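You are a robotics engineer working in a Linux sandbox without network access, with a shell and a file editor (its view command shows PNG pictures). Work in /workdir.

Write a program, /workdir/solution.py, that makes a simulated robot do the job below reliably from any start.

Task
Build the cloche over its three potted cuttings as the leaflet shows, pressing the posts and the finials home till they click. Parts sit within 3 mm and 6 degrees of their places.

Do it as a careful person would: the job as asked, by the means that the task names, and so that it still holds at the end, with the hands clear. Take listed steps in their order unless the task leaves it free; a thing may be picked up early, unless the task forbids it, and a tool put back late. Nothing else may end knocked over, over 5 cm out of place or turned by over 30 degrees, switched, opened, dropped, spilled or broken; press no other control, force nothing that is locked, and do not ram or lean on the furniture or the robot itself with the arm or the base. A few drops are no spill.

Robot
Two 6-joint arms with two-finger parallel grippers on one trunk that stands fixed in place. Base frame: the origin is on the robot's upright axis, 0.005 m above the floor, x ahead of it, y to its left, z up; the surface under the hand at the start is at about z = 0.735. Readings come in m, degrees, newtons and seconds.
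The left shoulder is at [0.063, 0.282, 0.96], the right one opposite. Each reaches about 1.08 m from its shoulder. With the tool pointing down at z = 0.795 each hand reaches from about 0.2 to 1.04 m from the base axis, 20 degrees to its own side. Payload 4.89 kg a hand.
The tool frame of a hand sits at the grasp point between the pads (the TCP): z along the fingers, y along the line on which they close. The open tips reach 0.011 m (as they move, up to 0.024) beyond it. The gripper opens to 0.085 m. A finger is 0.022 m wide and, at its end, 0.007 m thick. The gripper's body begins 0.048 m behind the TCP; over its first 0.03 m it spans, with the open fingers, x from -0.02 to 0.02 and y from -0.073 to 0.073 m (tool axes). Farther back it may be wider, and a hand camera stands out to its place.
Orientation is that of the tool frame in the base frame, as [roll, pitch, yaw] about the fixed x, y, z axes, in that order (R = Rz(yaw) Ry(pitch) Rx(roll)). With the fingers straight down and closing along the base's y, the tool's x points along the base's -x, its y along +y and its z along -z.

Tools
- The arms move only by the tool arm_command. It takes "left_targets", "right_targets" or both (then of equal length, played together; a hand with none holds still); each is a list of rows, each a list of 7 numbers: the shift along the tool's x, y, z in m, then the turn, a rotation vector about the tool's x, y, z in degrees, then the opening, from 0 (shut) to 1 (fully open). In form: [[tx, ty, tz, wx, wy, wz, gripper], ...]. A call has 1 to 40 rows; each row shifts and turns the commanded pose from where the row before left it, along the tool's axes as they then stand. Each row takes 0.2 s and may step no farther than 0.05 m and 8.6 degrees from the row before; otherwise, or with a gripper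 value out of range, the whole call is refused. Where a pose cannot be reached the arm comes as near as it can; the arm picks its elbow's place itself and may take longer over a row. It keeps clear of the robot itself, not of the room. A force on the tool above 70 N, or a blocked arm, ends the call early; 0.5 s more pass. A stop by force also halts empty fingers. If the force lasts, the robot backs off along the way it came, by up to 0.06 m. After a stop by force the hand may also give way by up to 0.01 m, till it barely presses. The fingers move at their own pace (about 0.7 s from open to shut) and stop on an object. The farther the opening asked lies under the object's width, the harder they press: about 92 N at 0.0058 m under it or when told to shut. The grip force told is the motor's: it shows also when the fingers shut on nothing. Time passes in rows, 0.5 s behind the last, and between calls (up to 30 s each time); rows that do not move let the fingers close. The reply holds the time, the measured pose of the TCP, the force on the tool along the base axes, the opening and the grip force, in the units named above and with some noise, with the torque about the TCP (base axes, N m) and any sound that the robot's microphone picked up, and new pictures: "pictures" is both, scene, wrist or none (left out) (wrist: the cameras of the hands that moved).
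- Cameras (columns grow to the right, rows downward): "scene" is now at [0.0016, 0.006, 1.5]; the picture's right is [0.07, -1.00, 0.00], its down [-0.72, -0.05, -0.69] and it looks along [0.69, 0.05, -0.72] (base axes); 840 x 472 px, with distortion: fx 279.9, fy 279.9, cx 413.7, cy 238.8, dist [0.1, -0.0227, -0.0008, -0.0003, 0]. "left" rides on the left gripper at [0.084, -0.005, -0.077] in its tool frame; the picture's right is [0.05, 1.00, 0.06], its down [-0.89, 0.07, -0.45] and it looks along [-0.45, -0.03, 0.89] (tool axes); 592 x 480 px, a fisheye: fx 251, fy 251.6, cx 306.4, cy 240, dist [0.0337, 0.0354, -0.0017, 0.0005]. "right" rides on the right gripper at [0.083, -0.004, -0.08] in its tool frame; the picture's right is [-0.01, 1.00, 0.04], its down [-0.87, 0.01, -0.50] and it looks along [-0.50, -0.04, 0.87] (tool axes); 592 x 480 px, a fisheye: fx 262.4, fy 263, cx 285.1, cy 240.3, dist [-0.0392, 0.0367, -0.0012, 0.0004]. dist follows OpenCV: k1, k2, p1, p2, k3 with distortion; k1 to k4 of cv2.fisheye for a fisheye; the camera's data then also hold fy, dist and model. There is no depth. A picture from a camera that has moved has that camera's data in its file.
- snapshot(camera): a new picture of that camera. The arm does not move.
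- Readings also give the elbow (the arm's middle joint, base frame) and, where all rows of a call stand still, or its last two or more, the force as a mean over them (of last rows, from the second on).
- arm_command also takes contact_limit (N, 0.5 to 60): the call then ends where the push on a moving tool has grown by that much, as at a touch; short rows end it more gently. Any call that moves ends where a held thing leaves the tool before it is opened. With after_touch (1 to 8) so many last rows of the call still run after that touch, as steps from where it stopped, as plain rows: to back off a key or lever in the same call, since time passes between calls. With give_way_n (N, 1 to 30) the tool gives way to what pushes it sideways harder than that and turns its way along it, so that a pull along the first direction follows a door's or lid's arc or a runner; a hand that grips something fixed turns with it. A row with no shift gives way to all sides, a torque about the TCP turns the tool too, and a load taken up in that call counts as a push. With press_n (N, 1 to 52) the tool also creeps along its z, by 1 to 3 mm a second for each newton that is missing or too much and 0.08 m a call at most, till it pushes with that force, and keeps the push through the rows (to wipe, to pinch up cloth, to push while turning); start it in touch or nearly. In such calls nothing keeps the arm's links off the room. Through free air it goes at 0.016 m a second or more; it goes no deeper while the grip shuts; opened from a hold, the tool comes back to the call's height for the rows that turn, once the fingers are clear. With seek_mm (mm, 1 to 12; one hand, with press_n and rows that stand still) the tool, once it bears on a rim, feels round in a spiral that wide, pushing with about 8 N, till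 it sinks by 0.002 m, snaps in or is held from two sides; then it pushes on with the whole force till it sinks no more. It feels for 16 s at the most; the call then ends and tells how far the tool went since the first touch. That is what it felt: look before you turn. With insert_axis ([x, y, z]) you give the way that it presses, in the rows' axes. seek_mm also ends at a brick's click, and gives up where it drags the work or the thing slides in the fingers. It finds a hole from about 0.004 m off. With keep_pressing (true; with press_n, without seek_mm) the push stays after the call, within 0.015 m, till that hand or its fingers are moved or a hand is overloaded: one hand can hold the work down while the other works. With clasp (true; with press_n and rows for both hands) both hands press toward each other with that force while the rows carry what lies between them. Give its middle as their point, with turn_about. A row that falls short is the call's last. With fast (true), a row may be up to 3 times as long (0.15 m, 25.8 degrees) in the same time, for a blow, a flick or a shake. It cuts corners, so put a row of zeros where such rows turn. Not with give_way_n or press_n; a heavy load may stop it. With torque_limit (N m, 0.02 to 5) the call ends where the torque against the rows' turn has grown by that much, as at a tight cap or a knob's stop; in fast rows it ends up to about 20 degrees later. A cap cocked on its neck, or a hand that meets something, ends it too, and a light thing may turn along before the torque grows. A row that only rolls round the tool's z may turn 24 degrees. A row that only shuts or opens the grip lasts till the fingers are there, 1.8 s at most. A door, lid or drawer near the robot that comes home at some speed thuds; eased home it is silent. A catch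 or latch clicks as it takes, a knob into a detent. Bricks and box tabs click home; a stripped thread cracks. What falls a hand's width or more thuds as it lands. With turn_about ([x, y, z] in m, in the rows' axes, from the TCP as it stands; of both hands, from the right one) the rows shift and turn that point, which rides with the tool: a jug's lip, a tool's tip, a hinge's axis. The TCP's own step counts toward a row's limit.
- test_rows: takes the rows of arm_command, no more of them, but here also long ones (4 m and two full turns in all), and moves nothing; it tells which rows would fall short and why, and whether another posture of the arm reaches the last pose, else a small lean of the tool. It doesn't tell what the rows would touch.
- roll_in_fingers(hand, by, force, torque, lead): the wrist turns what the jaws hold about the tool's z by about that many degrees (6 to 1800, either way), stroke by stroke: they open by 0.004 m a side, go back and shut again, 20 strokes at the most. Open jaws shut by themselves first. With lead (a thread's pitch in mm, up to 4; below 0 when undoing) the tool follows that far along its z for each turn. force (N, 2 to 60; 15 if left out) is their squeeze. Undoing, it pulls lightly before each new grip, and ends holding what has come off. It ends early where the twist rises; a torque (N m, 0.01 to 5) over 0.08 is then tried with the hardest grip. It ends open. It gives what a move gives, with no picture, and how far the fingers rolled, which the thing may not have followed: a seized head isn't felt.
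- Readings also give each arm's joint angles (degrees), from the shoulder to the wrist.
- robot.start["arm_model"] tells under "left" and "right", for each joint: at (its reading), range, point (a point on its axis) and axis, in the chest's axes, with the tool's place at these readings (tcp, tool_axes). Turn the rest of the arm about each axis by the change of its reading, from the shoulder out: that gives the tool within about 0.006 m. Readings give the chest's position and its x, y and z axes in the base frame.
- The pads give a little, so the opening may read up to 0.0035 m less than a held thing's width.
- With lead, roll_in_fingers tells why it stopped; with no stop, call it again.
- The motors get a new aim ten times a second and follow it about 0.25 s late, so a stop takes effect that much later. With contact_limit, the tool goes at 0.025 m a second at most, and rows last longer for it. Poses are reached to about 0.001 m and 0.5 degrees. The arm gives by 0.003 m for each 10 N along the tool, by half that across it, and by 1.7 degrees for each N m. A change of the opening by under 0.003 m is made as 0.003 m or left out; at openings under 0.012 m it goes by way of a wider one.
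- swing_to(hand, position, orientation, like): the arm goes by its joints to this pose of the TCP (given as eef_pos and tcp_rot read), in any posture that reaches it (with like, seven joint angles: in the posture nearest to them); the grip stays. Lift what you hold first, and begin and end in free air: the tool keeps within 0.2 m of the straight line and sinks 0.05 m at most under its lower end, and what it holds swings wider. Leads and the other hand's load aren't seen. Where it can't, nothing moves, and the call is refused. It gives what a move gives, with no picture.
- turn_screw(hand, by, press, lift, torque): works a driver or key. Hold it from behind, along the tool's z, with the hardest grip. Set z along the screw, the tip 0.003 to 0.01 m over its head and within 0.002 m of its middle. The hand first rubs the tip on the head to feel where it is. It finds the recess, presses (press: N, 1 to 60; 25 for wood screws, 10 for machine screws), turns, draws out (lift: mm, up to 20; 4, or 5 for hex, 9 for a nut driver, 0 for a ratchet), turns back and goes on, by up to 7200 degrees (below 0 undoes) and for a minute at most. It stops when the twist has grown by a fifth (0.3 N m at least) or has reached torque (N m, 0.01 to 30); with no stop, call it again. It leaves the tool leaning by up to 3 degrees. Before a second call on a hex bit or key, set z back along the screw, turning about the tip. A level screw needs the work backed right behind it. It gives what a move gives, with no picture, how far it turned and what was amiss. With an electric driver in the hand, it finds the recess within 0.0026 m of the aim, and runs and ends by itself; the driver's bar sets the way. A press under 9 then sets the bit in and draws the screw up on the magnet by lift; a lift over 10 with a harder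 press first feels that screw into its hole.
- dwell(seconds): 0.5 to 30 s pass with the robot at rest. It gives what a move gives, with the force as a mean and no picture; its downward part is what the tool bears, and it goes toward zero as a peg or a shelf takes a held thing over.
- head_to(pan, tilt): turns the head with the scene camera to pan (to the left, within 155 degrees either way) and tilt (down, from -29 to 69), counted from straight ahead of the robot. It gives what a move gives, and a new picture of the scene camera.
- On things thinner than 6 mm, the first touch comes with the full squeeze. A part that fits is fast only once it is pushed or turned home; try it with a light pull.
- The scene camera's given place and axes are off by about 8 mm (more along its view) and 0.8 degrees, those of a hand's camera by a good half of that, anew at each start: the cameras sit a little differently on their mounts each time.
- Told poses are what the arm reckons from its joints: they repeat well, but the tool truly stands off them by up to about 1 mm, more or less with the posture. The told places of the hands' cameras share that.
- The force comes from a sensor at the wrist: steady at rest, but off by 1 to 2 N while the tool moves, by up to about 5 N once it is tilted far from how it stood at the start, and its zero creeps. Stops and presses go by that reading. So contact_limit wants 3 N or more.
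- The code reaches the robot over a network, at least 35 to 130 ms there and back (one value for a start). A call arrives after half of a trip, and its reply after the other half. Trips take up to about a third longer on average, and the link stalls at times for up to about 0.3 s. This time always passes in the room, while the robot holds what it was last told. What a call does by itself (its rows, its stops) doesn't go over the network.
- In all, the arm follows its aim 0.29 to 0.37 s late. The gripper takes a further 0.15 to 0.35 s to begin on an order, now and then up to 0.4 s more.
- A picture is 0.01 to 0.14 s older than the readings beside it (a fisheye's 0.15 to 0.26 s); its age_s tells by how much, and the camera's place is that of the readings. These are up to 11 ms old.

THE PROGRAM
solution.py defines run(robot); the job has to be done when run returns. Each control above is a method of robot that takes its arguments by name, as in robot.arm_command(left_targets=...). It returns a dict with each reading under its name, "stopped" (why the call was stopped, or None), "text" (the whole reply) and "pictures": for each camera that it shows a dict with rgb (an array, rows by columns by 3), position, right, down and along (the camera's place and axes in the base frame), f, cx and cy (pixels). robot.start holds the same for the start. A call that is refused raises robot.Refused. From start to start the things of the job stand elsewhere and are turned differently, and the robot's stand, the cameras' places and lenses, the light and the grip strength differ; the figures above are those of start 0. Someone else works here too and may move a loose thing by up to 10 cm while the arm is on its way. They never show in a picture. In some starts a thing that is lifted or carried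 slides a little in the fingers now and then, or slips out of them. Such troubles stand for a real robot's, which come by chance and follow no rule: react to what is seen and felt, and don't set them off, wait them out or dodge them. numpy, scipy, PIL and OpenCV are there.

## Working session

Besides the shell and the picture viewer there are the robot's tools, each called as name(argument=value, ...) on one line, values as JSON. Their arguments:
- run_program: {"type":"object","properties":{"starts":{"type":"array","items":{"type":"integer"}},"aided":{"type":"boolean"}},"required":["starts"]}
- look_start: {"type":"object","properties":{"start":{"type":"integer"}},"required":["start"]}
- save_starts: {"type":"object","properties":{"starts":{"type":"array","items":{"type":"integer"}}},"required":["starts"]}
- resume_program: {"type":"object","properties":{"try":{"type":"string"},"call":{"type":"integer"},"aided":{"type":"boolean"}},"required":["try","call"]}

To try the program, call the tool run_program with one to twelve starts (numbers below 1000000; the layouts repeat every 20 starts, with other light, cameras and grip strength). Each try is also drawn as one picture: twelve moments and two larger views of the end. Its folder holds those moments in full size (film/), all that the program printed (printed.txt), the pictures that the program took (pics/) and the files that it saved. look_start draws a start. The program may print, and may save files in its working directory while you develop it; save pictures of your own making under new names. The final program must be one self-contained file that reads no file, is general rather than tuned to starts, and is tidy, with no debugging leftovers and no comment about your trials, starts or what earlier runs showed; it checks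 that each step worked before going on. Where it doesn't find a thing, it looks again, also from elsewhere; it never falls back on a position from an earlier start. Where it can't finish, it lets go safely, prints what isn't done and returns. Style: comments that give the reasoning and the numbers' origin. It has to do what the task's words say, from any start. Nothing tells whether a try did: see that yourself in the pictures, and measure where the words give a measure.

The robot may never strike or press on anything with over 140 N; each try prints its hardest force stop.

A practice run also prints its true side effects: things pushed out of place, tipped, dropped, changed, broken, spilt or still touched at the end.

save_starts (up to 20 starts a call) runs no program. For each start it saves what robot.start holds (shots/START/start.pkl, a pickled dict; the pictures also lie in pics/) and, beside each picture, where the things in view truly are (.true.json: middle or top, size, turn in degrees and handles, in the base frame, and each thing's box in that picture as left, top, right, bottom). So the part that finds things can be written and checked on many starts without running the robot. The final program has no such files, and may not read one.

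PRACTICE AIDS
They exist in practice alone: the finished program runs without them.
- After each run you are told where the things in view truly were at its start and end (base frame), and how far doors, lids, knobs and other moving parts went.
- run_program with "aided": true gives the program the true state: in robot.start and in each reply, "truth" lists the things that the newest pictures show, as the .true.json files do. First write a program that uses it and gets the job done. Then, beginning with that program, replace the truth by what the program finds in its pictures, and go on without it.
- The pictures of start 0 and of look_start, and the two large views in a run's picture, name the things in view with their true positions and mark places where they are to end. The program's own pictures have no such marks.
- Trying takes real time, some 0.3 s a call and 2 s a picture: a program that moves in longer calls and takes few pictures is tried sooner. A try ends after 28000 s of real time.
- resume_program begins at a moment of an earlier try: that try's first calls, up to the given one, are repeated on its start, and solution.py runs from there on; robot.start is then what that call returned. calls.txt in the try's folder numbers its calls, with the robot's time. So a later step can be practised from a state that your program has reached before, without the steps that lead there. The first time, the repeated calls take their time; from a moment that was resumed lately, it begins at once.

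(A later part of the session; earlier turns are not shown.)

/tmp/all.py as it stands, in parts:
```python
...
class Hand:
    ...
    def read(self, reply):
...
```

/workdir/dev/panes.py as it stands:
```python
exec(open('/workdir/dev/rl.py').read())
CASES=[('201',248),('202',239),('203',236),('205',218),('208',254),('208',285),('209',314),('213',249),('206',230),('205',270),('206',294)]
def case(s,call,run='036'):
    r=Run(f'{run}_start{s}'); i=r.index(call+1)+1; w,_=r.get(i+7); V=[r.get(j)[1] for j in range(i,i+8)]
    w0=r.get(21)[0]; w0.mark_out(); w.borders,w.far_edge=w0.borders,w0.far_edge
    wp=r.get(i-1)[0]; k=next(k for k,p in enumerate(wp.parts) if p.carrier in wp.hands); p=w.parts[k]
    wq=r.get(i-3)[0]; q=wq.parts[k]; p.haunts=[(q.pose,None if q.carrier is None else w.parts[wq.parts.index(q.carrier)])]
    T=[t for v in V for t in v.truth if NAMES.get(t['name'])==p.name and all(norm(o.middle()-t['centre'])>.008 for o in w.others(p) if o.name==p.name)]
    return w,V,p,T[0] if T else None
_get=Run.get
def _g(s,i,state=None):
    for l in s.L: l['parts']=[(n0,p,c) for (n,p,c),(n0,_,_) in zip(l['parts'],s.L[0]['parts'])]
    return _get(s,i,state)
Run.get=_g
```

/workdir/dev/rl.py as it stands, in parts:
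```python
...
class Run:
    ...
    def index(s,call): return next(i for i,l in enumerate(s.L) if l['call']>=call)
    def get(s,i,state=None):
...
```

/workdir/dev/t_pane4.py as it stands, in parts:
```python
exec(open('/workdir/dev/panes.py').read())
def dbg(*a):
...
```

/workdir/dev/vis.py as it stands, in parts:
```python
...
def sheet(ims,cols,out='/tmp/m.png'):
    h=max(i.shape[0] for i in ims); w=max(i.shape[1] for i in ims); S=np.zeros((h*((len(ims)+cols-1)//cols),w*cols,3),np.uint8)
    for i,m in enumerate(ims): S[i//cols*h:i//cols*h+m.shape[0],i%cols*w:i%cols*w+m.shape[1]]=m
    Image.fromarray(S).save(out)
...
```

run_program(starts=[201,202,203,205,206,208,213,216], aided=true)

```text
start 201: the program ran to its end; ended at 1070 s after 533 calls; force stops 0; side effects: none; picture: runs/039_start201/film.png
truly, at the start (base frame, m): cloche base middle [0.64, 0.061, 0.742], turned -74.0 degrees; potted coleus cutting middle [0.509, 0.057, 0.771], turned 30.0 degrees; potted coleus cutting middle [0.832, 0.034, 0.771], turned 126.0 degrees; potted coleus cutting middle [0.688, -0.358, 0.771], turned -86.0 degrees; short acrylic pane middle [0.602, 0.305, 0.787], turned -76.0 degrees; short acrylic pane middle [0.634, 0.312, 0.787], turned 104.0 degrees; long acrylic pane middle [0.666, 0.32, 0.787], turned 104.0 degrees; long acrylic pane middle [0.699, 0.328, 0.787], turned 104.0 degrees; cloche top frame middle [0.581, -0.207, 0.737], turned -102.0 degrees; cloche roof middle [0.792, -0.191, 0.768], turned -173.0 degrees; grooved post middle [0.519, 0.365, 0.8], turned -102.0 degrees; grooved post middle [0.516, 0.319, 0.8], turned 134.0 degrees; grooved post middle [0.513, 0.273, 0.8], turned -68.0 degrees; grooved post middle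 [0.51, 0.227, 0.8], turned -151.0 degrees; brass finial middle [0.579, -0.37, 0.738], turned 144.0 degrees; brass finial middle [0.529, -0.045, 0.738], turned -60.0 degrees
truly, at the end (base frame, m): cloche base middle [0.64, 0.063, 0.742], turned -74.0 degrees; potted coleus cutting middle [0.653, 0.018, 0.779], turned -16.0 degrees; potted coleus cutting middle [0.627, 0.11, 0.779], turned 66.0 degrees; potted coleus cutting middle [0.64, 0.064, 0.779], turned 20.0 degrees; short acrylic pane middle [0.663, -0.017, 0.804], turned 16.0 degrees; short acrylic pane middle [0.617, 0.143, 0.804], turned -164.0 degrees; long acrylic pane middle [0.693, 0.079, 0.804], turned 106.0 degrees; long acrylic pane middle [0.587, 0.048, 0.804], turned 106.0 degrees; cloche top frame middle [0.64, 0.063, 0.863], turned -74.0 degrees; cloche roof middle [0.641, 0.064, 0.9], turned -74.0 degrees; grooved post middle [0.563, 0.128, 0.803], turned -164.0 degrees; grooved post middle [0.67, 0.159, 0.803], turned 106.0 degrees; grooved post middle [0.609, -0.032, 0.803], turned 16.0 degrees; grooved post middle [0.716, -0.001, 0.803], turned -164.0 degrees; brass finial middle [0.621, 0.135, 0.934], turned -78.0 degrees; brass finial middle [0.662, -0.008, 0.934], turned 54.0 degrees
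Setback: dropped.
Setback: dropped.
The cloche is built.

start 202: the program ran to its end; ended at 1070 s after 522 calls; force stops 0; side effects: none; picture: runs/039_start202/film.png
truly, at the start (base frame, m): cloche base middle [0.69, 0.075, 0.746], turned -70.0 degrees; potted coleus cutting middle [0.527, 0.167, 0.777], turned 39.0 degrees; potted coleus cutting middle [0.815, 0.055, 0.777], turned -98.0 degrees; potted coleus cutting middle [0.517, 0.091, 0.777], turned -38.0 degrees; short acrylic pane middle [0.667, 0.284, 0.794], turned 109.0 degrees; short acrylic pane middle [0.7, 0.296, 0.794], turned 109.0 degrees; long acrylic pane middle [0.733, 0.307, 0.794], turned 109.0 degrees; long acrylic pane middle [0.766, 0.318, 0.794], turned 109.0 degrees; cloche top frame middle [0.643, -0.184, 0.74], turned -81.0 degrees; cloche roof middle [0.84, -0.138, 0.773], turned -95.0 degrees; grooved post middle [0.509, 0.387, 0.807], turned 41.0 degrees; grooved post middle [0.51, 0.339, 0.807], turned -1.0 degrees; grooved post middle [0.512, 0.29, 0.807], turned -85.0 degrees; grooved post middle [0.513, 0.242, 0.807], turned -47.0 degrees; brass finial middle [0.784, -0.329, 0.741], turned -61.0 degrees; brass finial middle [0.634, -0.392, 0.741], turned 85.0 degrees
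truly, at the end (base frame, m): cloche base middle [0.69, 0.075, 0.746], turned -70.0 degrees; potted coleus cutting middle [0.674, 0.121, 0.784], turned -106.0 degrees; potted coleus cutting middle [0.691, 0.074, 0.784], turned 159.0 degrees; potted coleus cutting middle [0.708, 0.028, 0.784], turned -169.0 degrees; short acrylic pane middle [0.661, 0.157, 0.811], turned -160.0 degrees; short acrylic pane middle [0.721, -0.007, 0.811], turned -160.0 degrees; long acrylic pane middle [0.756, 0.324, 0.794], turned 109.0 degrees; long acrylic pane middle [0.636, 0.054, 0.811], turned 110.0 degrees; cloche top frame middle [0.643, -0.184, 0.74], turned -81.0 degrees; cloche roof middle [0.84, -0.138, 0.773], turned -95.0 degrees; grooved post middle [0.666, -0.027, 0.81], turned 20.0 degrees; grooved post middle [0.606, 0.137, 0.81], turned -70.0 degrees; grooved post middle [0.775, 0.013, 0.81], turned 20.0 degrees; grooved post middle [0.715, 0.177, 0.81], turned -70.0 degrees; brass finial middle [0.784, -0.329, 0.741], turned -61.0 degrees; brass finial middle [0.634, -0.392, 0.741], turned 85.0 degrees
Setback: dropped.
Setback: the left arm was stopped: stopped in row 3 (left hand): the held thing left the tool; the commanded pose is now the measured one.
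Setback: dropped.
Setback: the long pane cannot be set down.
Traceback (most recent call last):
  File "solution.py", line 2003, in run
    try: _run(robot)
         ~~~~^^^^^^^
  File "solution.py", line 1948, in run
    builder.build()
    ~~~~~~~~~~~~~^^
  File "solution.py", line 1929, in build
    self.add(name)
    ~~~~~~~~^^^^^^
  File "solution.py", line 1917, in add
    self.advance(name)
    ~~~~~~~~~~~~^^^^^^
  File "solution.py", line 1905, in advance
    self.retrieve((fallen or parts)[0])
    ~~~~~~~~~~~~~^^^^^^^^^^^^^^^^^^^^^^
  File "solution.py", line 1843, in retrieve
    if cost > AWKWARD and not part.is_laid_handy and self.lay_handy(part, way):
                                                     ~~~~~~~~~~~~~~^^^^^^^^^^^
  File "solution.py", line 1782, in lay_handy
    places = sorted(places, key=price)[:8]
             ~~~~~~^^^^^^^^^^^^^^^^^^^
  File "solution.py", line 1775, in price
    return min(self.cost(hand, pose @ grip, part, LOOK_HEIGHT)
ValueError: min() iterable argument is empty

start 203: the program ran to its end; ended at 557 s after 293 calls; force stops 0; side effects: none; picture: runs/039_start203/film.png
truly, at the start (base frame, m): cloche base middle [0.702, 0.115, 0.749], turned -87.0 degrees; potted coleus cutting middle [0.513, 0.02, 0.779], turned -155.0 degrees; potted coleus cutting middle [0.485, 0.122, 0.779], turned -5.0 degrees; potted coleus cutting middle [0.491, -0.345, 0.779], turned 63.0 degrees; short acrylic pane middle [0.562, 0.32, 0.797], turned 118.0 degrees; short acrylic pane middle [0.593, 0.337, 0.797], turned 118.0 degrees; long acrylic pane middle [0.624, 0.354, 0.797], turned 118.0 degrees; long acrylic pane middle [0.655, 0.37, 0.797], turned 118.0 degrees; cloche top frame middle [0.535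, -0.168, 0.743], turned -92.0 degrees; cloche roof middle [0.706, -0.213, 0.776], turned -106.0 degrees; grooved post middle [0.419, 0.384, 0.81], turned -47.0 degrees; grooved post middle [0.429, 0.336, 0.81], turned -134.0 degrees; grooved post middle [0.439, 0.288, 0.81], turned 82.0 degrees; grooved post middle [0.449, 0.24, 0.81], turned -116.0 degrees; brass finial middle [0.437, -0.21, 0.744], turned -108.0 degrees; brass finial middle [0.587, -0.323, 0.744], turned -16.0 degrees
truly, at the end (base frame, m): cloche base middle [0.703, 0.116, 0.749], turned -87.0 degrees; potted coleus cutting middle [0.703, 0.115, 0.787], turned -137.0 degrees; potted coleus cutting middle [0.7, 0.167, 0.787], turned -77.0 degrees; potted coleus cutting middle [0.705, 0.064, 0.787], turned 171.0 degrees; short acrylic pane middle [0.562, 0.319, 0.797], turned 118.0 degrees; short acrylic pane middle [0.698, 0.203, 0.814], turned -177.0 degrees; long acrylic pane middle [0.624, 0.353, 0.797], turned 118.0 degrees; long acrylic pane middle [0.655, 0.37, 0.797], turned 118.0 degrees; cloche top frame middle [0.535, -0.168, 0.743], turned -92.0 degrees; cloche roof middle [0.706, -0.213, 0.776], turned -106.0 degrees; grooved post middle [0.756, 0.207, 0.813], turned 3.0 degrees; grooved post middle [0.766, 0.031, 0.813], turned -177.0 degrees; grooved post middle [0.639, 0.2, 0.813], turned 3.0 degrees; grooved post middle [0.649, 0.024, 0.813], turned -177.0 degrees; brass finial middle [0.437, -0.21, 0.744], turned -108.0 degrees; brass finial middle [0.587, -0.323, 0.744], turned -16.0 degrees
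Setback: dropped.
Traceback (most recent call last):
  File "solution.py", line 2003, in run
    try: _run(robot)
         ~~~~^^^^^^^
  File "solution.py", line 1948, in run
    builder.build()
    ~~~~~~~~~~~~~^^
  File "solution.py", line 1929, in build
    self.add(name)
    ~~~~~~~~^^^^^^
  File "solution.py", line 1917, in add
    self.advance(name)
    ~~~~~~~~~~~~^^^^^^
  File "solution.py", line 1905, in advance
    self.retrieve((fallen or parts)[0])
    ~~~~~~~~~~~~~^^^^^^^^^^^^^^^^^^^^^^
  File "solution.py", line 1843, in retrieve
    if cost > AWKWARD and not part.is_laid_handy and self.lay_handy(part, way):
                                                     ~~~~~~~~~~~~~~^^^^^^^^^^^
  File "solution.py", line 1782, in lay_handy
    places = sorted(places, key=price)[:8]
             ~~~~~~^^^^^^^^^^^^^^^^^^^
  File "solution.py", line 1775, in price
    return min(self.cost(hand, pose @ grip, part, LOOK_HEIGHT)
ValueError: min() iterable argument is empty

start 205: the program ran to its end; ended at 1583 s after 721 calls; force stops 0; side effects: none; picture: runs/039_start205/film.png
truly, at the start (base frame, m): cloche base middle [0.651, 0.129, 0.751], turned 4.0 degrees; potted coleus cutting middle [0.484, 0.111, 0.782], turned -85.0 degrees; potted coleus cutting middle [0.839, 0.043, 0.782], turned 114.0 degrees; potted coleus cutting middle [0.672, -0.04, 0.782], turned 47.0 degrees; short acrylic pane middle [0.668, 0.364, 0.799], turned 100.0 degrees; short acrylic pane middle [0.702, 0.37, 0.799], turned 100.0 degrees; long acrylic pane middle [0.737, 0.376, 0.799], turned 100.0 degrees; long acrylic pane middle [0.772, 0.382, 0.799], turned 100.0 degrees; cloche top frame middle [0.556, -0.173, 0.745], turned -88.0 degrees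; cloche roof middle [0.817, -0.202, 0.778], turned 100.0 degrees; grooved post middle [0.533, 0.444, 0.813], turned 113.0 degrees; grooved post middle [0.533, 0.395, 0.813], turned -38.0 degrees; grooved post middle [0.532, 0.346, 0.813], turned -165.0 degrees; grooved post middle [0.532, 0.298, 0.813], turned 34.0 degrees; brass finial middle [0.559, -0.35, 0.746], turned -28.0 degrees; brass finial middle [0.658, -0.122, 0.746], turned -146.0 degrees
truly, at the end (base frame, m): cloche base middle [0.65, 0.13, 0.751], turned 3.0 degrees; potted coleus cutting middle [0.652, 0.129, 0.789], turned -81.0 degrees; potted coleus cutting middle [0.701, 0.132, 0.789], turned 132.0 degrees; potted coleus cutting middle [0.599, 0.126, 0.789], turned 155.0 degrees; short acrylic pane middle [0.563, 0.125, 0.817], turned 93.0 degrees; short acrylic pane middle [0.615, 0.363, 0.764], turned 108.0 degrees; long acrylic pane middle [0.728, 0.365, 0.799], turned 116.0 degrees; long acrylic pane middle [0.758, 0.378, 0.799], turned 115.0 degrees; cloche top frame middle [0.556, -0.173, 0.745], turned -88.0 degrees; cloche roof middle [0.817, -0.202, 0.778], turned 100.0 degrees; grooved post middle [0.566, 0.066, 0.816], turned -177.0 degrees; grooved post middle [0.742, 0.076, 0.816], turned -87.0 degrees; grooved post middle [0.735, 0.193, 0.816], turned -86.0 degrees; grooved post middle [0.559, 0.183, 0.816], turned 3.0 degrees; brass finial middle [0.559, -0.35, 0.746], turned -28.0 degrees; brass finial middle [0.658, -0.122, 0.746], turned -146.0 degrees
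Setback: dropped.
Setback: the short pane cannot be set down.
Setback: the short pane cannot be set down.
Setback: the short pane cannot be set down.
Setback: the short pane cannot be set down.
Setback: the fingers met something on their way to the short pane.
Setback: the fingers met something on their way to the short pane.
Setback: the short pane cannot be set down.
Setback: the short pane cannot be set down.
Giving up: the short pane cannot be set down.
Not built in: short pane, long pane, long pane, frame, roof, finial, finial.

start 206: the program ran to its end; ended at 907 s after 412 calls; force stops 0; side effects: none; picture: runs/039_start206/film.png
truly, at the start (base frame, m): cloche base middle [0.635, 0.025, 0.754], turned -75.0 degrees; potted coleus cutting middle [0.495, 0.114, 0.783], turned 47.0 degrees; potted coleus cutting middle [0.487, -0.03, 0.783], turned -75.0 degrees; potted coleus cutting middle [0.762, -0.122, 0.783], turned -23.0 degrees; short acrylic pane middle [0.602, 0.253, 0.8], turned 106.0 degrees; short acrylic pane middle [0.634, 0.262, 0.8], turned 106.0 degrees; long acrylic pane middle [0.667, 0.271, 0.8], turned 106.0 degrees; long acrylic pane middle [0.699, 0.28, 0.8], turned 106.0 degrees; cloche top frame middle [0.564, -0.253, 0.749], turned -82.0 degrees; cloche roof middle [0.793, -0.247, 0.78], turned -177.0 degrees; grooved post middle [0.48, 0.363, 0.813], turned 145.0 degrees; grooved post middle [0.501, 0.321, 0.813], turned 135.0 degrees; grooved post middle [0.521, 0.279, 0.813], turned -73.0 degrees; grooved post middle [0.542, 0.237, 0.813], turned 10.0 degrees; brass finial middle [0.69, -0.468, 0.75], turned -19.0 degrees; brass finial middle [0.609, -0.393, 0.75], turned -108.0 degrees
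truly, at the end (base frame, m): cloche base middle [0.634, 0.024, 0.754], turned -75.0 degrees; potted coleus cutting middle [0.621, 0.071, 0.791], turned 17.0 degrees; potted coleus cutting middle [0.647, -0.022, 0.791], turned -120.0 degrees; potted coleus cutting middle [0.634, 0.024, 0.791], turned 81.0 degrees; short acrylic pane middle [0.657, -0.057, 0.817], turned -165.0 degrees; short acrylic pane middle [0.583, 0.248, 0.772], turned 106.0 degrees; long acrylic pane middle [0.667, 0.271, 0.8], turned 106.0 degrees; long acrylic pane middle [0.699, 0.28, 0.8], turned 106.0 degrees; cloche top frame middle [0.564, -0.253, 0.749], turned -82.0 degrees; cloche roof middle [0.793, -0.247, 0.78], turned -177.0 degrees; grooved post middle [0.666, 0.12, 0.816], turned 105.0 degrees; grooved post middle [0.71, -0.042, 0.816], turned -165.0 degrees; grooved post middle [0.559, 0.091, 0.816], turned 15.0 degrees; grooved post middle [0.602, -0.071, 0.816], turned 15.0 degrees; brass finial middle [0.69, -0.468, 0.75], turned -19.0 degrees; brass finial middle [0.609, -0.393, 0.75], turned -108.0 degrees
Setback: dropped.
Setback: no hand can take the short pane to its place.
Setback: no hand can take the short pane to its place.
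Setback: no hand can take the short pane to its place.
Setback: no hand can take the short pane to its place.
Setback: no hand can take the short pane to its place.
Setback: no hand can take the short pane to its place.
Setback: no hand can take the short pane to its place.
Setback: no hand can take the short pane to its place.
Giving up: no hand can take the short pane to its place.
Not built in: short pane, long pane, long pane, frame, roof, finial, finial.

start 208: the program ran to its end; ended at 1154 s after 501 calls; force stops 0; side effects: cl pane was dropped, not set down; picture: runs/039_start208/film.png
truly, at the start (base frame, m): cloche base middle [0.703, 0.064, 0.762], turned -95.0 degrees; potted coleus cutting middle [0.71, 0.484, 0.792], turned -76.0 degrees; potted coleus cutting middle [0.567, 0.004, 0.792], turned -133.0 degrees; potted coleus cutting middle [0.583, -0.35, 0.792], turned -106.0 degrees; short acrylic pane middle [0.716, 0.3, 0.809], turned 71.0 degrees; short acrylic pane middle [0.749, 0.288, 0.809], turned 71.0 degrees; long acrylic pane middle [0.781, 0.277, 0.809], turned 71.0 degrees; long acrylic pane middle [0.814, 0.265, 0.809], turned 71.0 degrees; cloche top frame middle [0.599, -0.197, 0.756], turned -104.0 degrees; cloche roof middle [0.776, -0.264, 0.788], turned 44.0 degrees; grooved post middle [0.603, 0.365, 0.823], turned -137.0 degrees; grooved post middle [0.601, 0.317, 0.823], turned 125.0 degrees; grooved post middle [0.599, 0.268, 0.823], turned 178.0 degrees; grooved post middle [0.596, 0.22, 0.823], turned 55.0 degrees; brass finial middle [0.519, -0.327, 0.757], turned 80.0 degrees; brass finial middle [0.843, 0.031, 0.757], turned -163.0 degrees
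truly, at the end (base frame, m): cloche base middle [0.702, 0.064, 0.762], turned -95.0 degrees; potted coleus cutting middle [0.707, 0.114, 0.8], turned -6.0 degrees; potted coleus cutting middle [0.703, 0.063, 0.8], turned -63.0 degrees; potted coleus cutting middle [0.698, 0.014, 0.8], turned -142.0 degrees; short acrylic pane middle [0.709, 0.151, 0.827], turned -5.0 degrees; short acrylic pane middle [0.694, -0.022, 0.827], turned -5.0 degrees; long acrylic pane middle [0.876, 0.361, 0.768], turned 84.0 degrees; long acrylic pane middle [0.87, 0.207, 0.751], turned 67.0 degrees; cloche top frame middle [0.599, -0.197, 0.756], turned -104.0 degrees; cloche roof middle [0.776, -0.264, 0.788], turned 44.0 degrees; grooved post middle [0.767, 0.146, 0.826], turned 85.0 degrees; grooved post middle [0.753, -0.028, 0.826], turned 85.0 degrees; grooved post middle [0.652, 0.156, 0.826], turned 85.0 degrees; grooved post middle [0.637, -0.018, 0.826], turned 85.0 degrees; brass finial middle [0.519, -0.327, 0.757], turned 80.0 degrees; brass finial middle [0.728, 0.451, 0.757], turned 60.0 degrees
Setback: dropped.
Setback: dropped.
Setback: the fingers shut to 7.6 mm on the long pane.
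Setback: the long pane is not where it was.
Setback: the long pane is not where it was.
Setback: the long pane is not where it was.
Setback: the long pane is not where it was.
Setback: the long pane is not where it was.
Setback: the long pane is not where it was.
Setback: the long pane is not where it was.
Giving up: the long pane is not where it was.
Not built in: long pane, long pane, frame, roof, finial, finial.

start 213: the program ran to its end; ended at 1186 s after 593 calls; force stops 0; side effects: none; picture: runs/039_start213/film.png
truly, at the start (base frame, m): cloche base middle [0.701, 0.086, 0.748], turned -99.0 degrees; potted coleus cutting middle [0.571, 0.164, 0.778], turned 20.0 degrees; potted coleus cutting middle [0.58, 0.053, 0.778], turned -93.0 degrees; potted coleus cutting middle [0.839, 0.129, 0.778], turned -85.0 degrees; short acrylic pane middle [0.752, -0.216, 0.795], turned 104.0 degrees; short acrylic pane middle [0.786, -0.207, 0.795], turned 104.0 degrees; long acrylic pane middle [0.819, -0.199, 0.795], turned 104.0 degrees; long acrylic pane middle [0.853, -0.191, 0.795], turned 104.0 degrees; cloche top frame middle [0.618, -0.144, 0.743], turned -85.0 degrees; cloche roof middle [0.828, 0.307, 0.775], turned -120.0 degrees; grooved post middle [0.611, 0.427, 0.809], turned -23.0 degrees; grooved post middle [0.621, 0.38, 0.809], turned -20.0 degrees; grooved post middle [0.631, 0.333, 0.809], turned -121.0 degrees; grooved post middle [0.641, 0.286, 0.809], turned 145.0 degrees; brass finial middle [0.547, -0.019, 0.744], turned 20.0 degrees; brass finial middle [0.791, -0.363, 0.744], turned 33.0 degrees
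truly, at the end (base frame, m): cloche base middle [0.653, 0.086, 0.748], turned -86.0 degrees; potted coleus cutting middle [0.657, 0.037, 0.786], turned -66.0 degrees; potted coleus cutting middle [0.653, 0.087, 0.786], turned 0.0 degrees; potted coleus cutting middle [0.649, 0.136, 0.786], turned 24.0 degrees; short acrylic pane middle [0.66, 0.0, 0.813], turned -176.0 degrees; short acrylic pane middle [0.648, 0.172, 0.813], turned -176.0 degrees; long acrylic pane middle [0.595, 0.082, 0.813], turned -86.0 degrees; long acrylic pane middle [0.71, 0.09, 0.813], turned -86.0 degrees; cloche top frame middle [0.653, 0.087, 0.873], turned -86.0 degrees; cloche roof middle [0.654, 0.088, 0.912], turned 94.0 degrees; grooved post middle [0.601, -0.004, 0.812], turned -86.0 degrees; grooved post middle [0.589, 0.168, 0.812], turned -86.0 degrees; grooved post middle [0.704, 0.176, 0.812], turned -176.0 degrees; grooved post middle [0.716, 0.004, 0.812], turned -176.0 degrees; brass finial middle [0.659, 0.012, 0.946], turned -32.0 degrees; brass finial middle [0.649, 0.165, 0.946], turned -31.0 degrees
Setback: dropped.
Setback: dropped.
The cloche is built.

start 216: the program ran to its end; ended at 1069 s after 494 calls; force stops 0; side effects: the hand isn't clear of cl pane; picture: runs/039_start216/film.png
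truly, at the start (base frame, m): cloche base middle [0.793, 0.09, 0.745], turned -75.0 degrees; potted coleus cutting middle [0.641, 0.138, 0.775], turned -178.0 degrees; potted coleus cutting middle [0.887, -0.068, 0.775], turned -8.0 degrees; potted coleus cutting middle [0.624, 0.027, 0.775], turned -41.0 degrees; short acrylic pane middle [0.848, 0.332, 0.791], turned 93.0 degrees; short acrylic pane middle [0.882, 0.334, 0.791], turned 93.0 degrees; long acrylic pane middle [0.916, 0.336, 0.791], turned 93.0 degrees; long acrylic pane middle [0.95, 0.338, 0.791], turned 93.0 degrees; cloche top frame middle [0.673, -0.185, 0.739], turned -98.0 degrees; cloche roof middle [0.882, -0.226, 0.771], turned 105.0 degrees; grooved post middle [0.731, 0.46, 0.805], turned 29.0 degrees; grooved post middle [0.737, 0.413, 0.805], turned 86.0 degrees; grooved post middle [0.742, 0.366, 0.805], turned 17.0 degrees; grooved post middle [0.747, 0.319, 0.805], turned -152.0 degrees; brass finial middle [0.737, -0.33, 0.74], turned -137.0 degrees; brass finial middle [0.677, -0.318, 0.74], turned -82.0 degrees
truly, at the end (base frame, m): cloche base middle [0.735, 0.072, 0.745], turned -74.0 degrees; potted coleus cutting middle [0.721, 0.119, 0.782], turned 154.0 degrees; potted coleus cutting middle [0.736, 0.072, 0.782], turned 53.0 degrees; potted coleus cutting middle [0.75, 0.025, 0.782], turned -70.0 degrees; short acrylic pane middle [0.712, 0.154, 0.809], turned 16.0 degrees; short acrylic pane middle [0.842, 0.353, 0.792], turned -1.0 degrees; long acrylic pane middle [0.909, 0.342, 0.791], turned 89.0 degrees; long acrylic pane middle [0.939, 0.342, 0.791], turned 89.0 degrees; cloche top frame middle [0.673, -0.185, 0.739], turned -98.0 degrees; cloche roof middle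 [0.882, -0.226, 0.771], turned 105.0 degrees; grooved post middle [0.813, 0.006, 0.808], turned 16.0 degrees; grooved post middle [0.766, 0.17, 0.808], turned 16.0 degrees; grooved post middle [0.657, 0.139, 0.808], turned 106.0 degrees; grooved post middle [0.704, -0.026, 0.808], turned -164.0 degrees; brass finial middle [0.737, -0.33, 0.74], turned -137.0 degrees; brass finial middle [0.677, -0.318, 0.74], turned -82.0 degrees
Setback: dropped.
Setback: the short pane cannot be set down.
Setback: the fingers met something on their way to the short pane.
Setback: the fingers met something on their way to the short pane.
Setback: the fingers met something on their way to the short pane.
Setback: the fingers met something on their way to the short pane.
Traceback (most recent call last):
  File "solution.py", line 2003, in run
    try: _run(robot)
         ~~~~^^^^^^^
  File "solution.py", line 1948, in run
    builder.build()
    ~~~~~~~~~~~~~^^
  File "solution.py", line 1929, in build
    self.add(name)
    ~~~~~~~~^^^^^^
  File "solution.py", line 1917, in add
    self.advance(name)
    ~~~~~~~~~~~~^^^^^^
  File "solution.py", line 1905, in advance
    self.retrieve((fallen or parts)[0])
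    ~~~~~~~~~~~~~^^^^^^^^^^^^^^^^^^^^^^
  File "solution.py", line 1843, in retrieve
    if cost > AWKWARD and not part.is_laid_handy and self.lay_handy(part, way):
                                                     ~~~~~~~~~~~~~~^^^^^^^^^^^
  File "solution.py", line 1782, in lay_handy
    places = sorted(places, key=price)[:8]
             ~~~~~~^^^^^^^^^^^^^^^^^^^
  File "solution.py", line 1775, in price
    return min(self.cost(hand, pose @ grip, part, LOOK_HEIGHT)
ValueError: min() iterable argument is empty
```

```bash
cd /workdir && for s in 201 202 203 205 213; do echo "== $s"; awk '/DROP/{f=1} f' runs/039_start$s/dbg.txt | grep -v "stock \(base\|post\|frame\|roof\|pot\|finial\)" | grep -v "as much as was asked" | grep -v "stock.*pane.*tilt [0-9]$" | grep -v "stock pane stand" | awk '/frame/{exit} {print}' | cut -c1-125 | head -38; done
```

```text
== 201
 271 DROP short pane row 4 [630.9 270.3 960.3] from [635.3 312.5 737.4]
 272 SETBACK dropped
 293 FALLEN short acrylic pane [663. -17. 804.] z [ 24.2 124.2] tilt 0
 293 FALLEN short acrylic pane [634. 313. 787.] z [  7.2 107.2] tilt 0
 296 locate short pane True 0.8 moved [ 0.2 -0.3] err [-0.1  0.3 -0.4] yaw 0.3 tilt 0
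 300 grip short pane left 3.5 20.2 [-0.  0. -0.] [-0.1 -0.   0.1] posture 0.50 0 79 lean 0
 300 dragged [-0.5 -0.1]
 303 held short pane 0.68 [0. 0. 0.] err [-0.3  0.4  0.2] yaw 0.2 tilt 0
 303 locate base True 0.65 moved [ 0.7 -0.2] err [-0.6 -0.2  0.2] yaw 0.0 tilt 0
 311 touch short pane 0.37
 314 locate base True 0.63 moved [-0.1  0.1] err [-0.5 -0.3  0.2] yaw 0.0 tilt 0
 314 SET short pane True 0.61 err [-0.5 -0.6  0.2] yaw 0.0 tilt 0
 316 locate long pane True 0.72 moved [ 0.4 -1. ] err [-0.4  0.5 -0.4] yaw 0.4 tilt 0
 320 grip long pane left 3.5 20.1 [ 0.1  0.1 -0. ] [-0.  0. -0.] posture 0.53 0 80 lean 0
 320 dragged [0.2 0. ]
 322 EVENT thud None
 322 DROP long pane row 1 [666.6 319.3 960.3] from [667.4 319.7 737.4]
 323 SETBACK dropped
 344 FALLEN long acrylic pane [664. 318. 787.] z [  7.2 107.2] tilt 5
 344 FALLEN long acrylic pane [699. 328. 787.] z [  7.2 107.2] tilt 0
 344 stock long pane [661.1 317.1 737.4] 0.57 err [ 2.9  1.  -0.4] yaw 0.3 tilt 5 BIG
 347 locate long pane True 0.78 moved [-0.5  0.6] err [-0.2 -0.6 -0.4] yaw 0.4 tilt 0
 351 grip long pane left 3.5 20.2 [-0.4  0.3 -0. ] [-0.  -0.   0.1] posture 0.56 -0 80 lean 0
 351 dragged [0.6 0.1]
 354 SLIDE long pane 0.59 [ -0.  -0. -11.] err [-0.2 -0.3  4.9] yaw 0.2 tilt 0 BIG
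 354 locate base True 0.65 moved [ 0.3 -0.2] err [-0.5 -0.5  0.2] yaw 0.0 tilt 0
 365 touch long pane -4.68
 368 locate base True 0.66 moved [ 0.  -0.1] err [-0.5 -0.3  0.2] yaw -0.0 tilt 0
 368 SET long pane True 0.71 err [0.  0.  0.2] yaw -0.0 tilt 0
 370 locate long pane True 0.69 moved [-0.5  0.1] err [ 3.5  0.9 -0.4] yaw 0.3 tilt 5 BIG
 374 grip long pane left 3.5 20.6 [-0.1  0.3  0. ] [-0. -0.  0.] posture 0.53 0 79 lean 0
 374 dragged [-6.7 -1.6]
 376 STAND [6.7 1.6] [6.2 3.6] [ 0.4  0.  -0.2]
 379 held long pane 0.67 [0. 0. 0.] err [-0.6 -0.1 -0.2] yaw 0.1 tilt 0
 379 locate base True 0.64 moved [-0.6 -0.1] err [ 0.1 -0.2  0.2] yaw 0.1 tilt 0
 390 touch long pane 0.37
 393 locate base True 0.65 moved [0.1 0.2] err [-0.  -0.4  0.2] yaw 0.0 tilt 0
 393 SET long pane True 0.78 err [-0.6  0.3  0.2] yaw 0.0 tilt 0
== 202
 250 DROP short pane row 1 [700.5 295.7 969.7] from [700.5 295.3 740.9]
 251 SETBACK dropped
 272 FALLEN short acrylic pane [660. 157. 811.] z [ 26. 131.] tilt 0
 272 FALLEN short acrylic pane [650. 285. 765.] z [30. 33.] tilt 90
 272 stock short pane [700.2 302.5 763.8] 0.71 err [-0.7 -0.1  0.8] yaw -0.3 tilt 90
 279 locate short pane True 0.76 moved [ 0.5 -0.5] err [-1.1  0.1  0.7] yaw 0.0 tilt 90
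 284 grip short pane left 4.1 67.2 [ 2.1  1.8 -0. ] [-0.6 -0.  -0.1] posture 0.36 -20 68 lean 45
 289 touch short pane 27.21
 290 held short pane 0.5 [ 0.  0. -0.] err [-1.5 -1.1 -5.2] yaw 0.5 tilt 0 BIG
 291   bear 27.21 [-0.3  0.5  4. ] -0.02
 292   wiggle 0.8 27.31 [-1.8  0.8  3.9] -0.07
 294 touch short pane 27.31
 295   bear 27.31 [-0.5  0.1  3.7] -0.05
 296   wiggle 1.3 25.22 [ 0.  -0.3 -1.1] -0.01
 299 touch short pane 6.22
 300   bear 6.01 [-0.8  0.7  3.8] -0.05
 301   wiggle 1.8 6.01 [-1.3 -0.8  4.3] -0.07
 303 touch short pane 6.01
 308 locate short pane True 0.56 moved [5.2 7.8] err [-2.7 -7.4  0.1] yaw 0.1 tilt 5 BIG
 312 grip short pane left 4.1 68.0 [-2.9  0.7 -0. ] [-0.3  0.  -0.1] posture 0.55 0 72 lean 1
 312 dragged [5.7 1.9]
 314 STAND [-5.7 -1.9] [-4.5 -1.6] [ 1.1  1.4 -0.2]
 317 held short pane 0.21 [ 0. -0.  0.] err [ 3.5  1.3 -0. ] yaw 0.2 tilt 0 BIG
 317 locate base True 0.65 moved [0.3 0.1] err [-0.7  0.2 -0. ] yaw 0.0 tilt 0
 323 touch short pane 105.39
 324 held short pane 0.35 [ 0. -0.  0.] err [ 4.2  0.9 -0.5] yaw 0.2 tilt 1 BIG
 325   bear 104.6 [-2.9 -0.7  0.8] 0.03
 327 touch short pane 105.21
 328   bear 103.7 [-2.6 -0.8  0.9] 0.02
 331 touch short pane 31.81
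 332   bear 30.81 [-3.9 -1.3  1.7] 0.0
 336 touch short pane 0.42
 339 locate base True 0.62 moved [ 0.4 -0.1] err [-1.1  0.3 -0. ] yaw -0.1 tilt 0
 339 SET short pane True 0.52 err [-0.2  0.4  0.9] yaw -0.1 tilt 0
 341 locate long pane True 0.49 moved [ 7.3 -0.2] err [-2.8  1.3  0.1] yaw 0.2 tilt 2 BIG
 345 grip long pane left 4.1 67.6 [ 1.7 -0.3 -0. ] [-0.5 -0.   0.1] posture 0.64 0 74 lean 1
 345 dragged [4.6 1.6]
 347 STAND [-4.6 -1.6] [-3.5 -1.3] [1.  0.5 2.5]
== 203
 249 DROP short pane row 3 [594.7 254.6 973.7] from [561.9 320.  743.4]
 250 SETBACK dropped
 271 FALLEN short acrylic pane [557. 298. 809.] z [ 23.6 124.6] tilt 18
 271 FALLEN short acrylic pane [698. 203. 814.] z [ 25.6 131.6] tilt 0
 271 stock short pane [542.6 289.2 860.3] 0.79 err [-0.2  0.7 -1. ] yaw -1.0 tilt 18
 278 locate short pane True 0.7 moved [-0.2  0. ] err [-0.4  0.4 -0.5] yaw -1.0 tilt 18
 283 grip short pane left 4.1 23.2 [-0.5  0.1 -0. ] [ 0.1 -0.   0.1] posture 0.40 -11 58 lean 19
 290 touch short pane 0.81
 293 stand cost short pane inf
== 205
 239 DROP short pane row 3 [713.2 291.4 975.3] from [701.5 369.3 745.7]
 240 SETBACK dropped
 261 FALLEN short acrylic pane [563. 125. 817.] z [ 26.3 131.3] tilt 0
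 261 FALLEN short acrylic pane [655. 361. 770.] z [30.3 34.3] tilt 90
 261 stock short pane [602.2 352.7 768.5] 0.74 err [ 0.7 -0.5  2. ] yaw 0.4 tilt 90
 268 locate short pane True 0.75 moved [ 0.2 -0.1] err [ 0.5 -0.5  2.5] yaw 0.3 tilt 90
 273 grip short pane left 4.4 40.7 [ 0.5  0.2 -0. ] [-0.1 -0.   0.6] posture 0.37 -22 66 lean 43
 278 touch short pane 27.76
 279 held short pane 0.25 [-0. -0. -0.] err [-0.3  2.5 -4.3] yaw 42.6 tilt 2 BIG
 280   bear 27.76 [-0.4  0.2  4.4] -0.03
 281   wiggle 0.8 27.94 [-0.3  0.9  4.9] -0.02
 283 touch short pane 27.85
 284   bear 27.85 [-0.6  0.2  4.2] -0.02
 285   wiggle 1.3 27.84 [-2.  -0.   4.8] -0.1
 287 touch short pane 27.84
 288   bear 27.84 [-0.9  0.3  3.9] -0.04
 289   wiggle 1.8 27.77 [-2.4  0.2  4.9] -0.13
 291 touch short pane 27.6
 292   bear 27.68 [-0.8  0.1  4.5] -0.05
 293   wiggle 2.4 27.85 [-2.3 -1.1  4.9] -0.15
 295 touch short pane 27.65
 296 held short pane 0.34 [0. 0. 0.] err [-0.9  2.6 -4.2] yaw 28.9 tilt 2 BIG
 297   bear 27.65 [-0.8  0.   4.2] -0.04
 298   wiggle 3.0 27.5 [-2.2 -0.8  5.3] -0.15
 300 touch short pane 27.77
 301   bear 27.86 [-0.8  0.2  4.1] -0.02
 303 SETBACK the short pane cannot be set down
 310 touch short pane 0.19
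 331 stock short pane [571.5 325.2 740. ] 0.72 err [0.4 0.9 0.1] yaw 0.2 tilt 115
 331 stock long pane [769.4 390.6 745.7] 0.11 err [-18.4  -5.6   0.3] yaw 0.1 tilt 0 BIG
 338 locate short pane True 0.74 moved [-0.   0.8] err [ 0.4  0.3 -0. ] yaw 0.5 tilt 115
 343 grip short pane left 4.0 39.8 [ 0.4 -0.2 -0. ] [ 0.1  0.  -0.5] posture 0.48 43 -113 lean 50
 348 touch short pane 26.82
 349 held short pane 0.44 [ 0. -0.  0.] err [ 1.3 -3.  -4.5] yaw 0.1 tilt 179 BIG
 350   bear 26.63 [-0.8  0.4  2.4] 0.02
 351   wiggle 0.8 26.53 [-0.5 -0.1  3.9] -0.03
 353 touch short pane 26.53
 354   bear 26.42 [-0.4  0.3  2.8] -0.05
== 213
 234 DROP short pane row 3 [ 735.4 -171.6  969.2] from [ 753.8 -215.1  743.1]
 235 SETBACK dropped
 257 FALLEN short acrylic pane [ 755. -225.  795.] z [  8.7 111.7] tilt 0
 257 FALLEN short acrylic pane [ 786. -207.  795.] z [  8.7 111.7] tilt 0
 259 locate short pane True 0.6 moved [0.1 0.5] err [-0.7  0.4  0.9] yaw 0.4 tilt 0
 263 grip short pane right 4.1 27.7 [ 0.2  0.8 -0. ] [-0.  -0.   0.2] posture 0.64 -0 82 lean 0
 263 dragged [1.  0.2]
 266 held short pane 0.42 [0. 0. 0.] err [ 0.2 -1.2  0.5] yaw 0.2 tilt 0
 266 locate base True 0.65 moved [-0.   0.2] err [-0.7  0.2  0.7] yaw -0.1 tilt 0
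 277 touch short pane 0.22
 280 locate base True 0.65 moved [-0.  -0.1] err [-0.7  0.3  0.7] yaw -0.2 tilt 0
 280 SET short pane True 0.45 err [ 0.1 -0.6  0.9] yaw -0.2 tilt 0
 282 locate short pane True 0.79 moved [0.2 0.4] err [-0.6  0.3  0.9] yaw 0.6 tilt 0
 286 grip short pane right 4.1 27.9 [ 0.2  0.6 -0. ] [-0.2  0.   0.2] posture 0.67 0 83 lean 0
 286 dragged [1.  0.2]
 289 held short pane 0.44 [ 0. -0.  0.] err [ 0.2 -0.7 -0. ] yaw 0.0 tilt 0
 289 locate base True 0.61 moved [ 0.3 -0.7] err [-1.   1.   0.7] yaw -0.1 tilt 0
 299 touch short pane 0.52
 302 locate base True 0.61 moved [0.2 0.3] err [-0.2 -0.3  0.7] yaw 0.0 tilt 0
 302 SET short pane True 0.58 err [-0.2 -0.4  0.9] yaw 0.0 tilt 0
 304 locate long pane True 0.64 moved [0.1 0.5] err [-1.1  0.2  0.9] yaw 0.6 tilt 0
 308 grip long pane right 4.1 28.4 [ 0.1 -0.2 -0. ] [-0.6 -0.   0.2] posture 0.71 0 83 lean 0
 308 dragged [0.7 0.2]
 311 held long pane 0.6 [-0.  0. -0.] err [0.6 0.2 0.3] yaw 0.1 tilt 1
 311 locate base True 0.6 moved [-0.2 -0.4] err [0.  0.2 0.7] yaw 0.0 tilt 0
 323 touch long pane 0.33
 326 locate base True 0.61 moved [-0.5  0. ] err [0.6 0.2 0.7] yaw -0.0 tilt 0
 326 SET long pane True 0.41 err [0.  0.2 0.9] yaw -0.0 tilt 0
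 328 locate long pane True 0.58 moved [0.1 0.4] err [-0.5  0.3  0.9] yaw 0.7 tilt 0
 332 grip long pane right 4.1 27.6 [-0.1  0.6 -0. ] [0.1 0.  0.2] posture 0.74 0 83 lean 0
 332 dragged [0.5 0.1]
 334 EVENT thud None
 334 DROP long pane row 5 [ 825.7 -137.6  968.8] from [ 853.6 -191.4  743.1]
 335 SETBACK dropped
 357 FALLEN long acrylic pane [595.  82. 813.] z [ 25.7 128.7] tilt 0
 357 FALLEN long acrylic pane [ 809. -212.  767.] z [29.7 32.7] tilt 90
 357 stock long pane [ 858.9 -201.5  768.3] 0.61 err [0.7 0.5 1.1] yaw -0.3 tilt 90
 363 locate long pane True 0.71 moved [1. 0.] err [-0.2 -0.   0.2] yaw 0.4 tilt 90
```

```bash
cd /workdir && for s in 202 206 208 216; do echo "== $s"; awk '/DROP/{f=1} f' runs/039_start$s/dbg.txt | grep -v "stock \(base\|post\|frame\|roof\|pot\|finial\)" | grep -v "as much as was asked" | grep -v "stock.*pane.*tilt [0-9]$" | grep -v "  bear\|wiggle\|touch\|locate base\|dragged" | awk -v s=$s 's!=202||$1>346' | grep -v "FALLEN.*tilt 0" | cut -c1-125 | head -24; done; cat > dev/t_x.py <<'E'
exec(open('/workdir/dev/panes.py').read())
ims=[]
for s,c in [('205',268),('205',273),('205',279),('206',255),('208',335),('208',340),('216',275),('216',290)]:
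    r=Run(f'039_start{s}'); w,v=r.get(r.index(c)); ims.append(cv2.resize(v.rgb.astype(np.uint8),None,fx=.75,fy=.75)); print(s,v.call,v.tag)
sheet(ims,4)
E
python dev/t_x.py
```

```text
== 202
 347 STAND [-4.6 -1.6] [-3.5 -1.3] [1.  0.5 2.5]
 349 EVENT None stopped in row 3 (left hand): the held thing left the tool; the commanded pose is now the measured one
 349 SETBACK the left arm was stopped: stopped in row 3 (left hand): the held thing left the tool; the commanded pose is now 
 370 FALLEN long acrylic pane [740. 309. 794.] z [  8. 113.] tilt 3
 370 FALLEN long acrylic pane [774. 320. 794.] z [  8. 113.] tilt 5
 370 stock pane stand [721.7 302.3 733. ] 0.58 
 370 stock long pane [777.5 321.1 740.7] 0.52 err [-3.9 -1.3  0.3] yaw -0.0 tilt 5 BIG
 373 locate long pane True 0.65 moved [ 0.2 -0.4] err [-2.4 -0.6  0.1] yaw 0.4 tilt 3
 377 grip long pane left 4.1 67.8 [-0.2 -0.6 -0. ] [-0.6 -0.   0.1] posture 0.61 0 73 lean 0
 379 EVENT thud None
 379 DROP long pane row 4 [696.4 200.  969.4] from [740.7 308.8 741. ]
 380 SETBACK dropped
 401 FALLEN long acrylic pane [621. 344. 757.] z [-0. 49.] tilt 116
 401 FALLEN long acrylic pane [771. 318. 794.] z [  8. 113.] tilt 5
 401 stock pane stand [710.6 297.8 733. ] 0.52 
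 401 stock long pane [577.3 330.5 730. ] 0.66 err [-0.8 -0.2  2.9] yaw -0.1 tilt 116 BIG
 401 stock long pane [766.7 315.5 740.7] 0.52 err [3.9 2.4 0.3] yaw -0.2 tilt 5 BIG
 408 locate long pane True 0.6 moved [0.  0.4] err [-1.7 -0.6  3. ] yaw 0.2 tilt 116 BIG
 413 grip long pane left 4.1 68.0 [ 0.1 -0.  -0. ] [-0.4  0.  -0.1] posture 0.70 12 88 lean 50
 419 held long pane 0.47 [ 0. -0.  0.] err [ 0.5 -2.3 -0.6] yaw 0.3 tilt 178
 436 held long pane 0.4 [-0.  0.  0.] err [ 0.1 -2.1 -0.5] yaw 0.1 tilt 178
 443 SETBACK the long pane cannot be set down
 471 stock pane stand [711.4 297.8 733. ] 0.46 
 471 stock long pane [594.9 345.8 753. ] 0.71 err [-0.5  0.3  3. ] yaw -0.4 tilt 91 BIG
== 206
 247 DROP short pane row 1 [634.  262.7 972. ] from [634.8 262.8 749. ]
 248 SETBACK dropped
 269 FALLEN short acrylic pane [583. 248. 772.] z [21.6 38.6] tilt 97
 269 stock pane stand [650.1 266.5 741.4] 0.6 
 269 stock short pane [569.7 296.5 771.9] 0.72 err [-0.5 -0.1  0.8] yaw 0.2 tilt 97
 269 SETBACK no hand can take the short pane to its place
 289 stock pane stand [650.2 266.7 741.4] 0.62 
 289 stock short pane [568.8 296.2 769.5] 0.68 err [0.4 0.2 4.1] yaw 0.1 tilt 97 BIG
 289 SETBACK no hand can take the short pane to its place
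 309 stock pane stand [650.2 266.4 741.4] 0.57 
 309 stock short pane [569.1 295.6 771.3] 0.66 err [0.3 0.9 1.3] yaw 0.2 tilt 97
 309 SETBACK no hand can take the short pane to its place
 329 stock pane stand [650.  266.4 741.4] 0.62 
 329 stock short pane [569.7 296.3 772.2] 0.71 err [-0.5  0.1  0.7] yaw 0.1 tilt 97
 329 SETBACK no hand can take the short pane to its place
 349 stock pane stand [650.2 266.2 741.4] 0.65 
 349 stock short pane [568.5 295.5 771. ] 0.71 err [1.  0.9 2.3] yaw 0.4 tilt 97
 349 SETBACK no hand can take the short pane to its place
 369 stock pane stand [650.2 266.4 741.4] 0.58 
 369 stock short pane [568.5 295.3 771.4] 0.65 err [0.6 1.  1.4] yaw 0.0 tilt 97
 369 SETBACK no hand can take the short pane to its place
 389 stock pane stand [650.2 266.5 741.4] 0.62 
 389 stock short pane [569.4 296.3 771.9] 0.71 err [-0.3  0.   0.8] yaw -0.1 tilt 97
 389 SETBACK no hand can take the short pane to its place
== 208
 234 DROP short pane row 1 [715.7 300.3 984.1] from [715.9 300.4 756.5]
 235 SETBACK dropped
 256 stock pane stand [765.5 282.3 748.6] 0.71 
 259 locate short pane True 0.83 moved [-0.5  0. ] err [ 0.5 -0.3  0.5] yaw 0.4 tilt 0
 263 grip short pane left 4.0 24.8 [-0.5 -0.6 -0. ] [ 0.7  0.  -0.1] posture 0.62 -0 -70 lean 0
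 266 held short pane 0.5 [0. 0. 0.] err [-0.9  0.4  0.6] yaw -0.4 tilt 1
 280 SET short pane True 0.6 err [-1.5  0.9  0.3] yaw -0.1 tilt 0
 282 locate short pane True 0.82 moved [-0.2  0.5] err [-0.3 -0.1  0.5] yaw -0.2 tilt 0
 286 grip short pane left 4.0 24.5 [-0.3  0.5 -0. ] [ 0.1 -0.   0.1] posture 0.58 -0 -72 lean 0
 289 held short pane 0.48 [0. 0. 0.] err [-0.6 -0.   0.8] yaw -0.3 tilt 0
 302 SET short pane True 0.66 err [-1.6  0.4  0.3] yaw -0.0 tilt 0
 304 locate long pane True 0.82 moved [-0.3  0. ] err [-0.7  0.2  0.5] yaw 0.4 tilt 0
 308 grip long pane left 4.0 24.8 [-0.2  0.3 -0. ] [ 0.1 -0.   0.1] posture 0.65 0 -71 lean 0
 310 EVENT thud None
 310 DROP long pane row 4 [762.4 248.5 985. ] from [781.5 277.1 756.5]
 311 SETBACK dropped
 332 FALLEN long acrylic pane [796. 272. 822.] z [ 23.4 123.4] tilt 19
 332 stock pane stand [764.8 282.3 748.6] 0.63 
 332 stock long pane [780.1 277.3 772. ] 0.68 err [-0.2  0.3  0.5] yaw 0.3 tilt 19
 339 locate long pane True 0.79 moved [0.4 0.1] err [-0.3  0.1 -0.5] yaw 0.5 tilt 19
 344 SETBACK the fingers shut to 7.6 mm on the long pane
 363 stock pane stand [763.6 283.2 748.6] 0.47 
 363 stock long pane [825.4 366.2 767.2] 0.73 err [-1.2  0.8  4.5] yaw 0.7 tilt 92 BIG
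 363 stock long pane [813.3 266.6 756.5] 0.11 err [ 56.7 -59.6  -7.5] yaw -4.1 tilt 90 BIG
== 216
 245 DROP short pane row 7 [804.9 126.7 963.1] from [872.6 335.7 739.5]
 246 SETBACK dropped
 267 FALLEN short acrylic pane [785. 245. 747.] z [ 0.2 30.2] tilt 84
 267 stock pane stand [890.6 334.  731.8] 0.55 
 267 stock short pane [831.4 221.  741.6] 0.75 err [-0.7  1.4  0.5] yaw -0.8 tilt 84
 267 stock long pane [935.1 335.6 739.5] 0.42 err [2.9 2.4 0.5] yaw 0.3 tilt 4 BIG
 274 locate short pane True 0.76 moved [-0.3 -0. ] err [-0.3  1.7 -0. ] yaw -0.9 tilt 84
 279 grip short pane left 3.6 68.4 [ 0.2 -1.8 -0. ] [ 0.6  0.  -0.1] posture 0.47 12 -61 lean 40
 285 held short pane 0.39 [-0.  0.  0.] err [-1.7  1.6 -3.7] yaw 0.4 tilt 1 BIG
 302 held short pane 0.36 [ 0. -0.  0.] err [-1.5  1.8 -3.7] yaw 0.6 tilt 1 BIG
 309 SETBACK the short pane cannot be set down
 337 stock pane stand [887.2 341.1 731.8] 0.5 
 337 stock short pane [800.9 291.3 750.1] 0.59 err [-0.1  1.   4.8] yaw 0.3 tilt 84 BIG
 337 stock long pane [931.7 340.6 739.5] 0.37 err [3.3 1.4 0.5] yaw -0.1 tilt 5 BIG
 344 locate short pane True 0.63 moved [-0.3 -0.3] err [-0.2  1.4  4.7] yaw -0.2 tilt 84 BIG
 346 SETBACK the fingers met something on their way to the short pane
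 365 stock pane stand [888.2 341.  731.8] 0.56 
 365 stock short pane [804.1 287.6 753.6] 0.64 err [-0.9  1.2  1.5] yaw 0.3 tilt 85
 373 locate short pane True 0.63 moved [-0.4 -0.3] err [-0.5  1.8  3.4] yaw 0.2 tilt 85 BIG
 375 SETBACK the fingers met something on their way to the short pane
 394 stock pane stand [887.7 341.  731.8] 0.54 
 394 stock short pane [806.4 286.9 751.2] 0.66 err [-0.2  1.1  2.9] yaw 0.3 tilt 85 BIG
 394 stock long pane [932.3 340.2 739.5] 0.42 err [2.7 1.8 0.5] yaw 0.4 tilt 5 BIG
 401 locate short pane True 0.6 moved [ 0.4 -0.7] err [-0.1  1.7  2.6] yaw 0.8 tilt 85 BIG
205 268 pick
205 273 note_grip
205 279 lower
206 256 view_from
208 335 view_from
208 348 view_from
216 279 note_grip
216 302 lower
```

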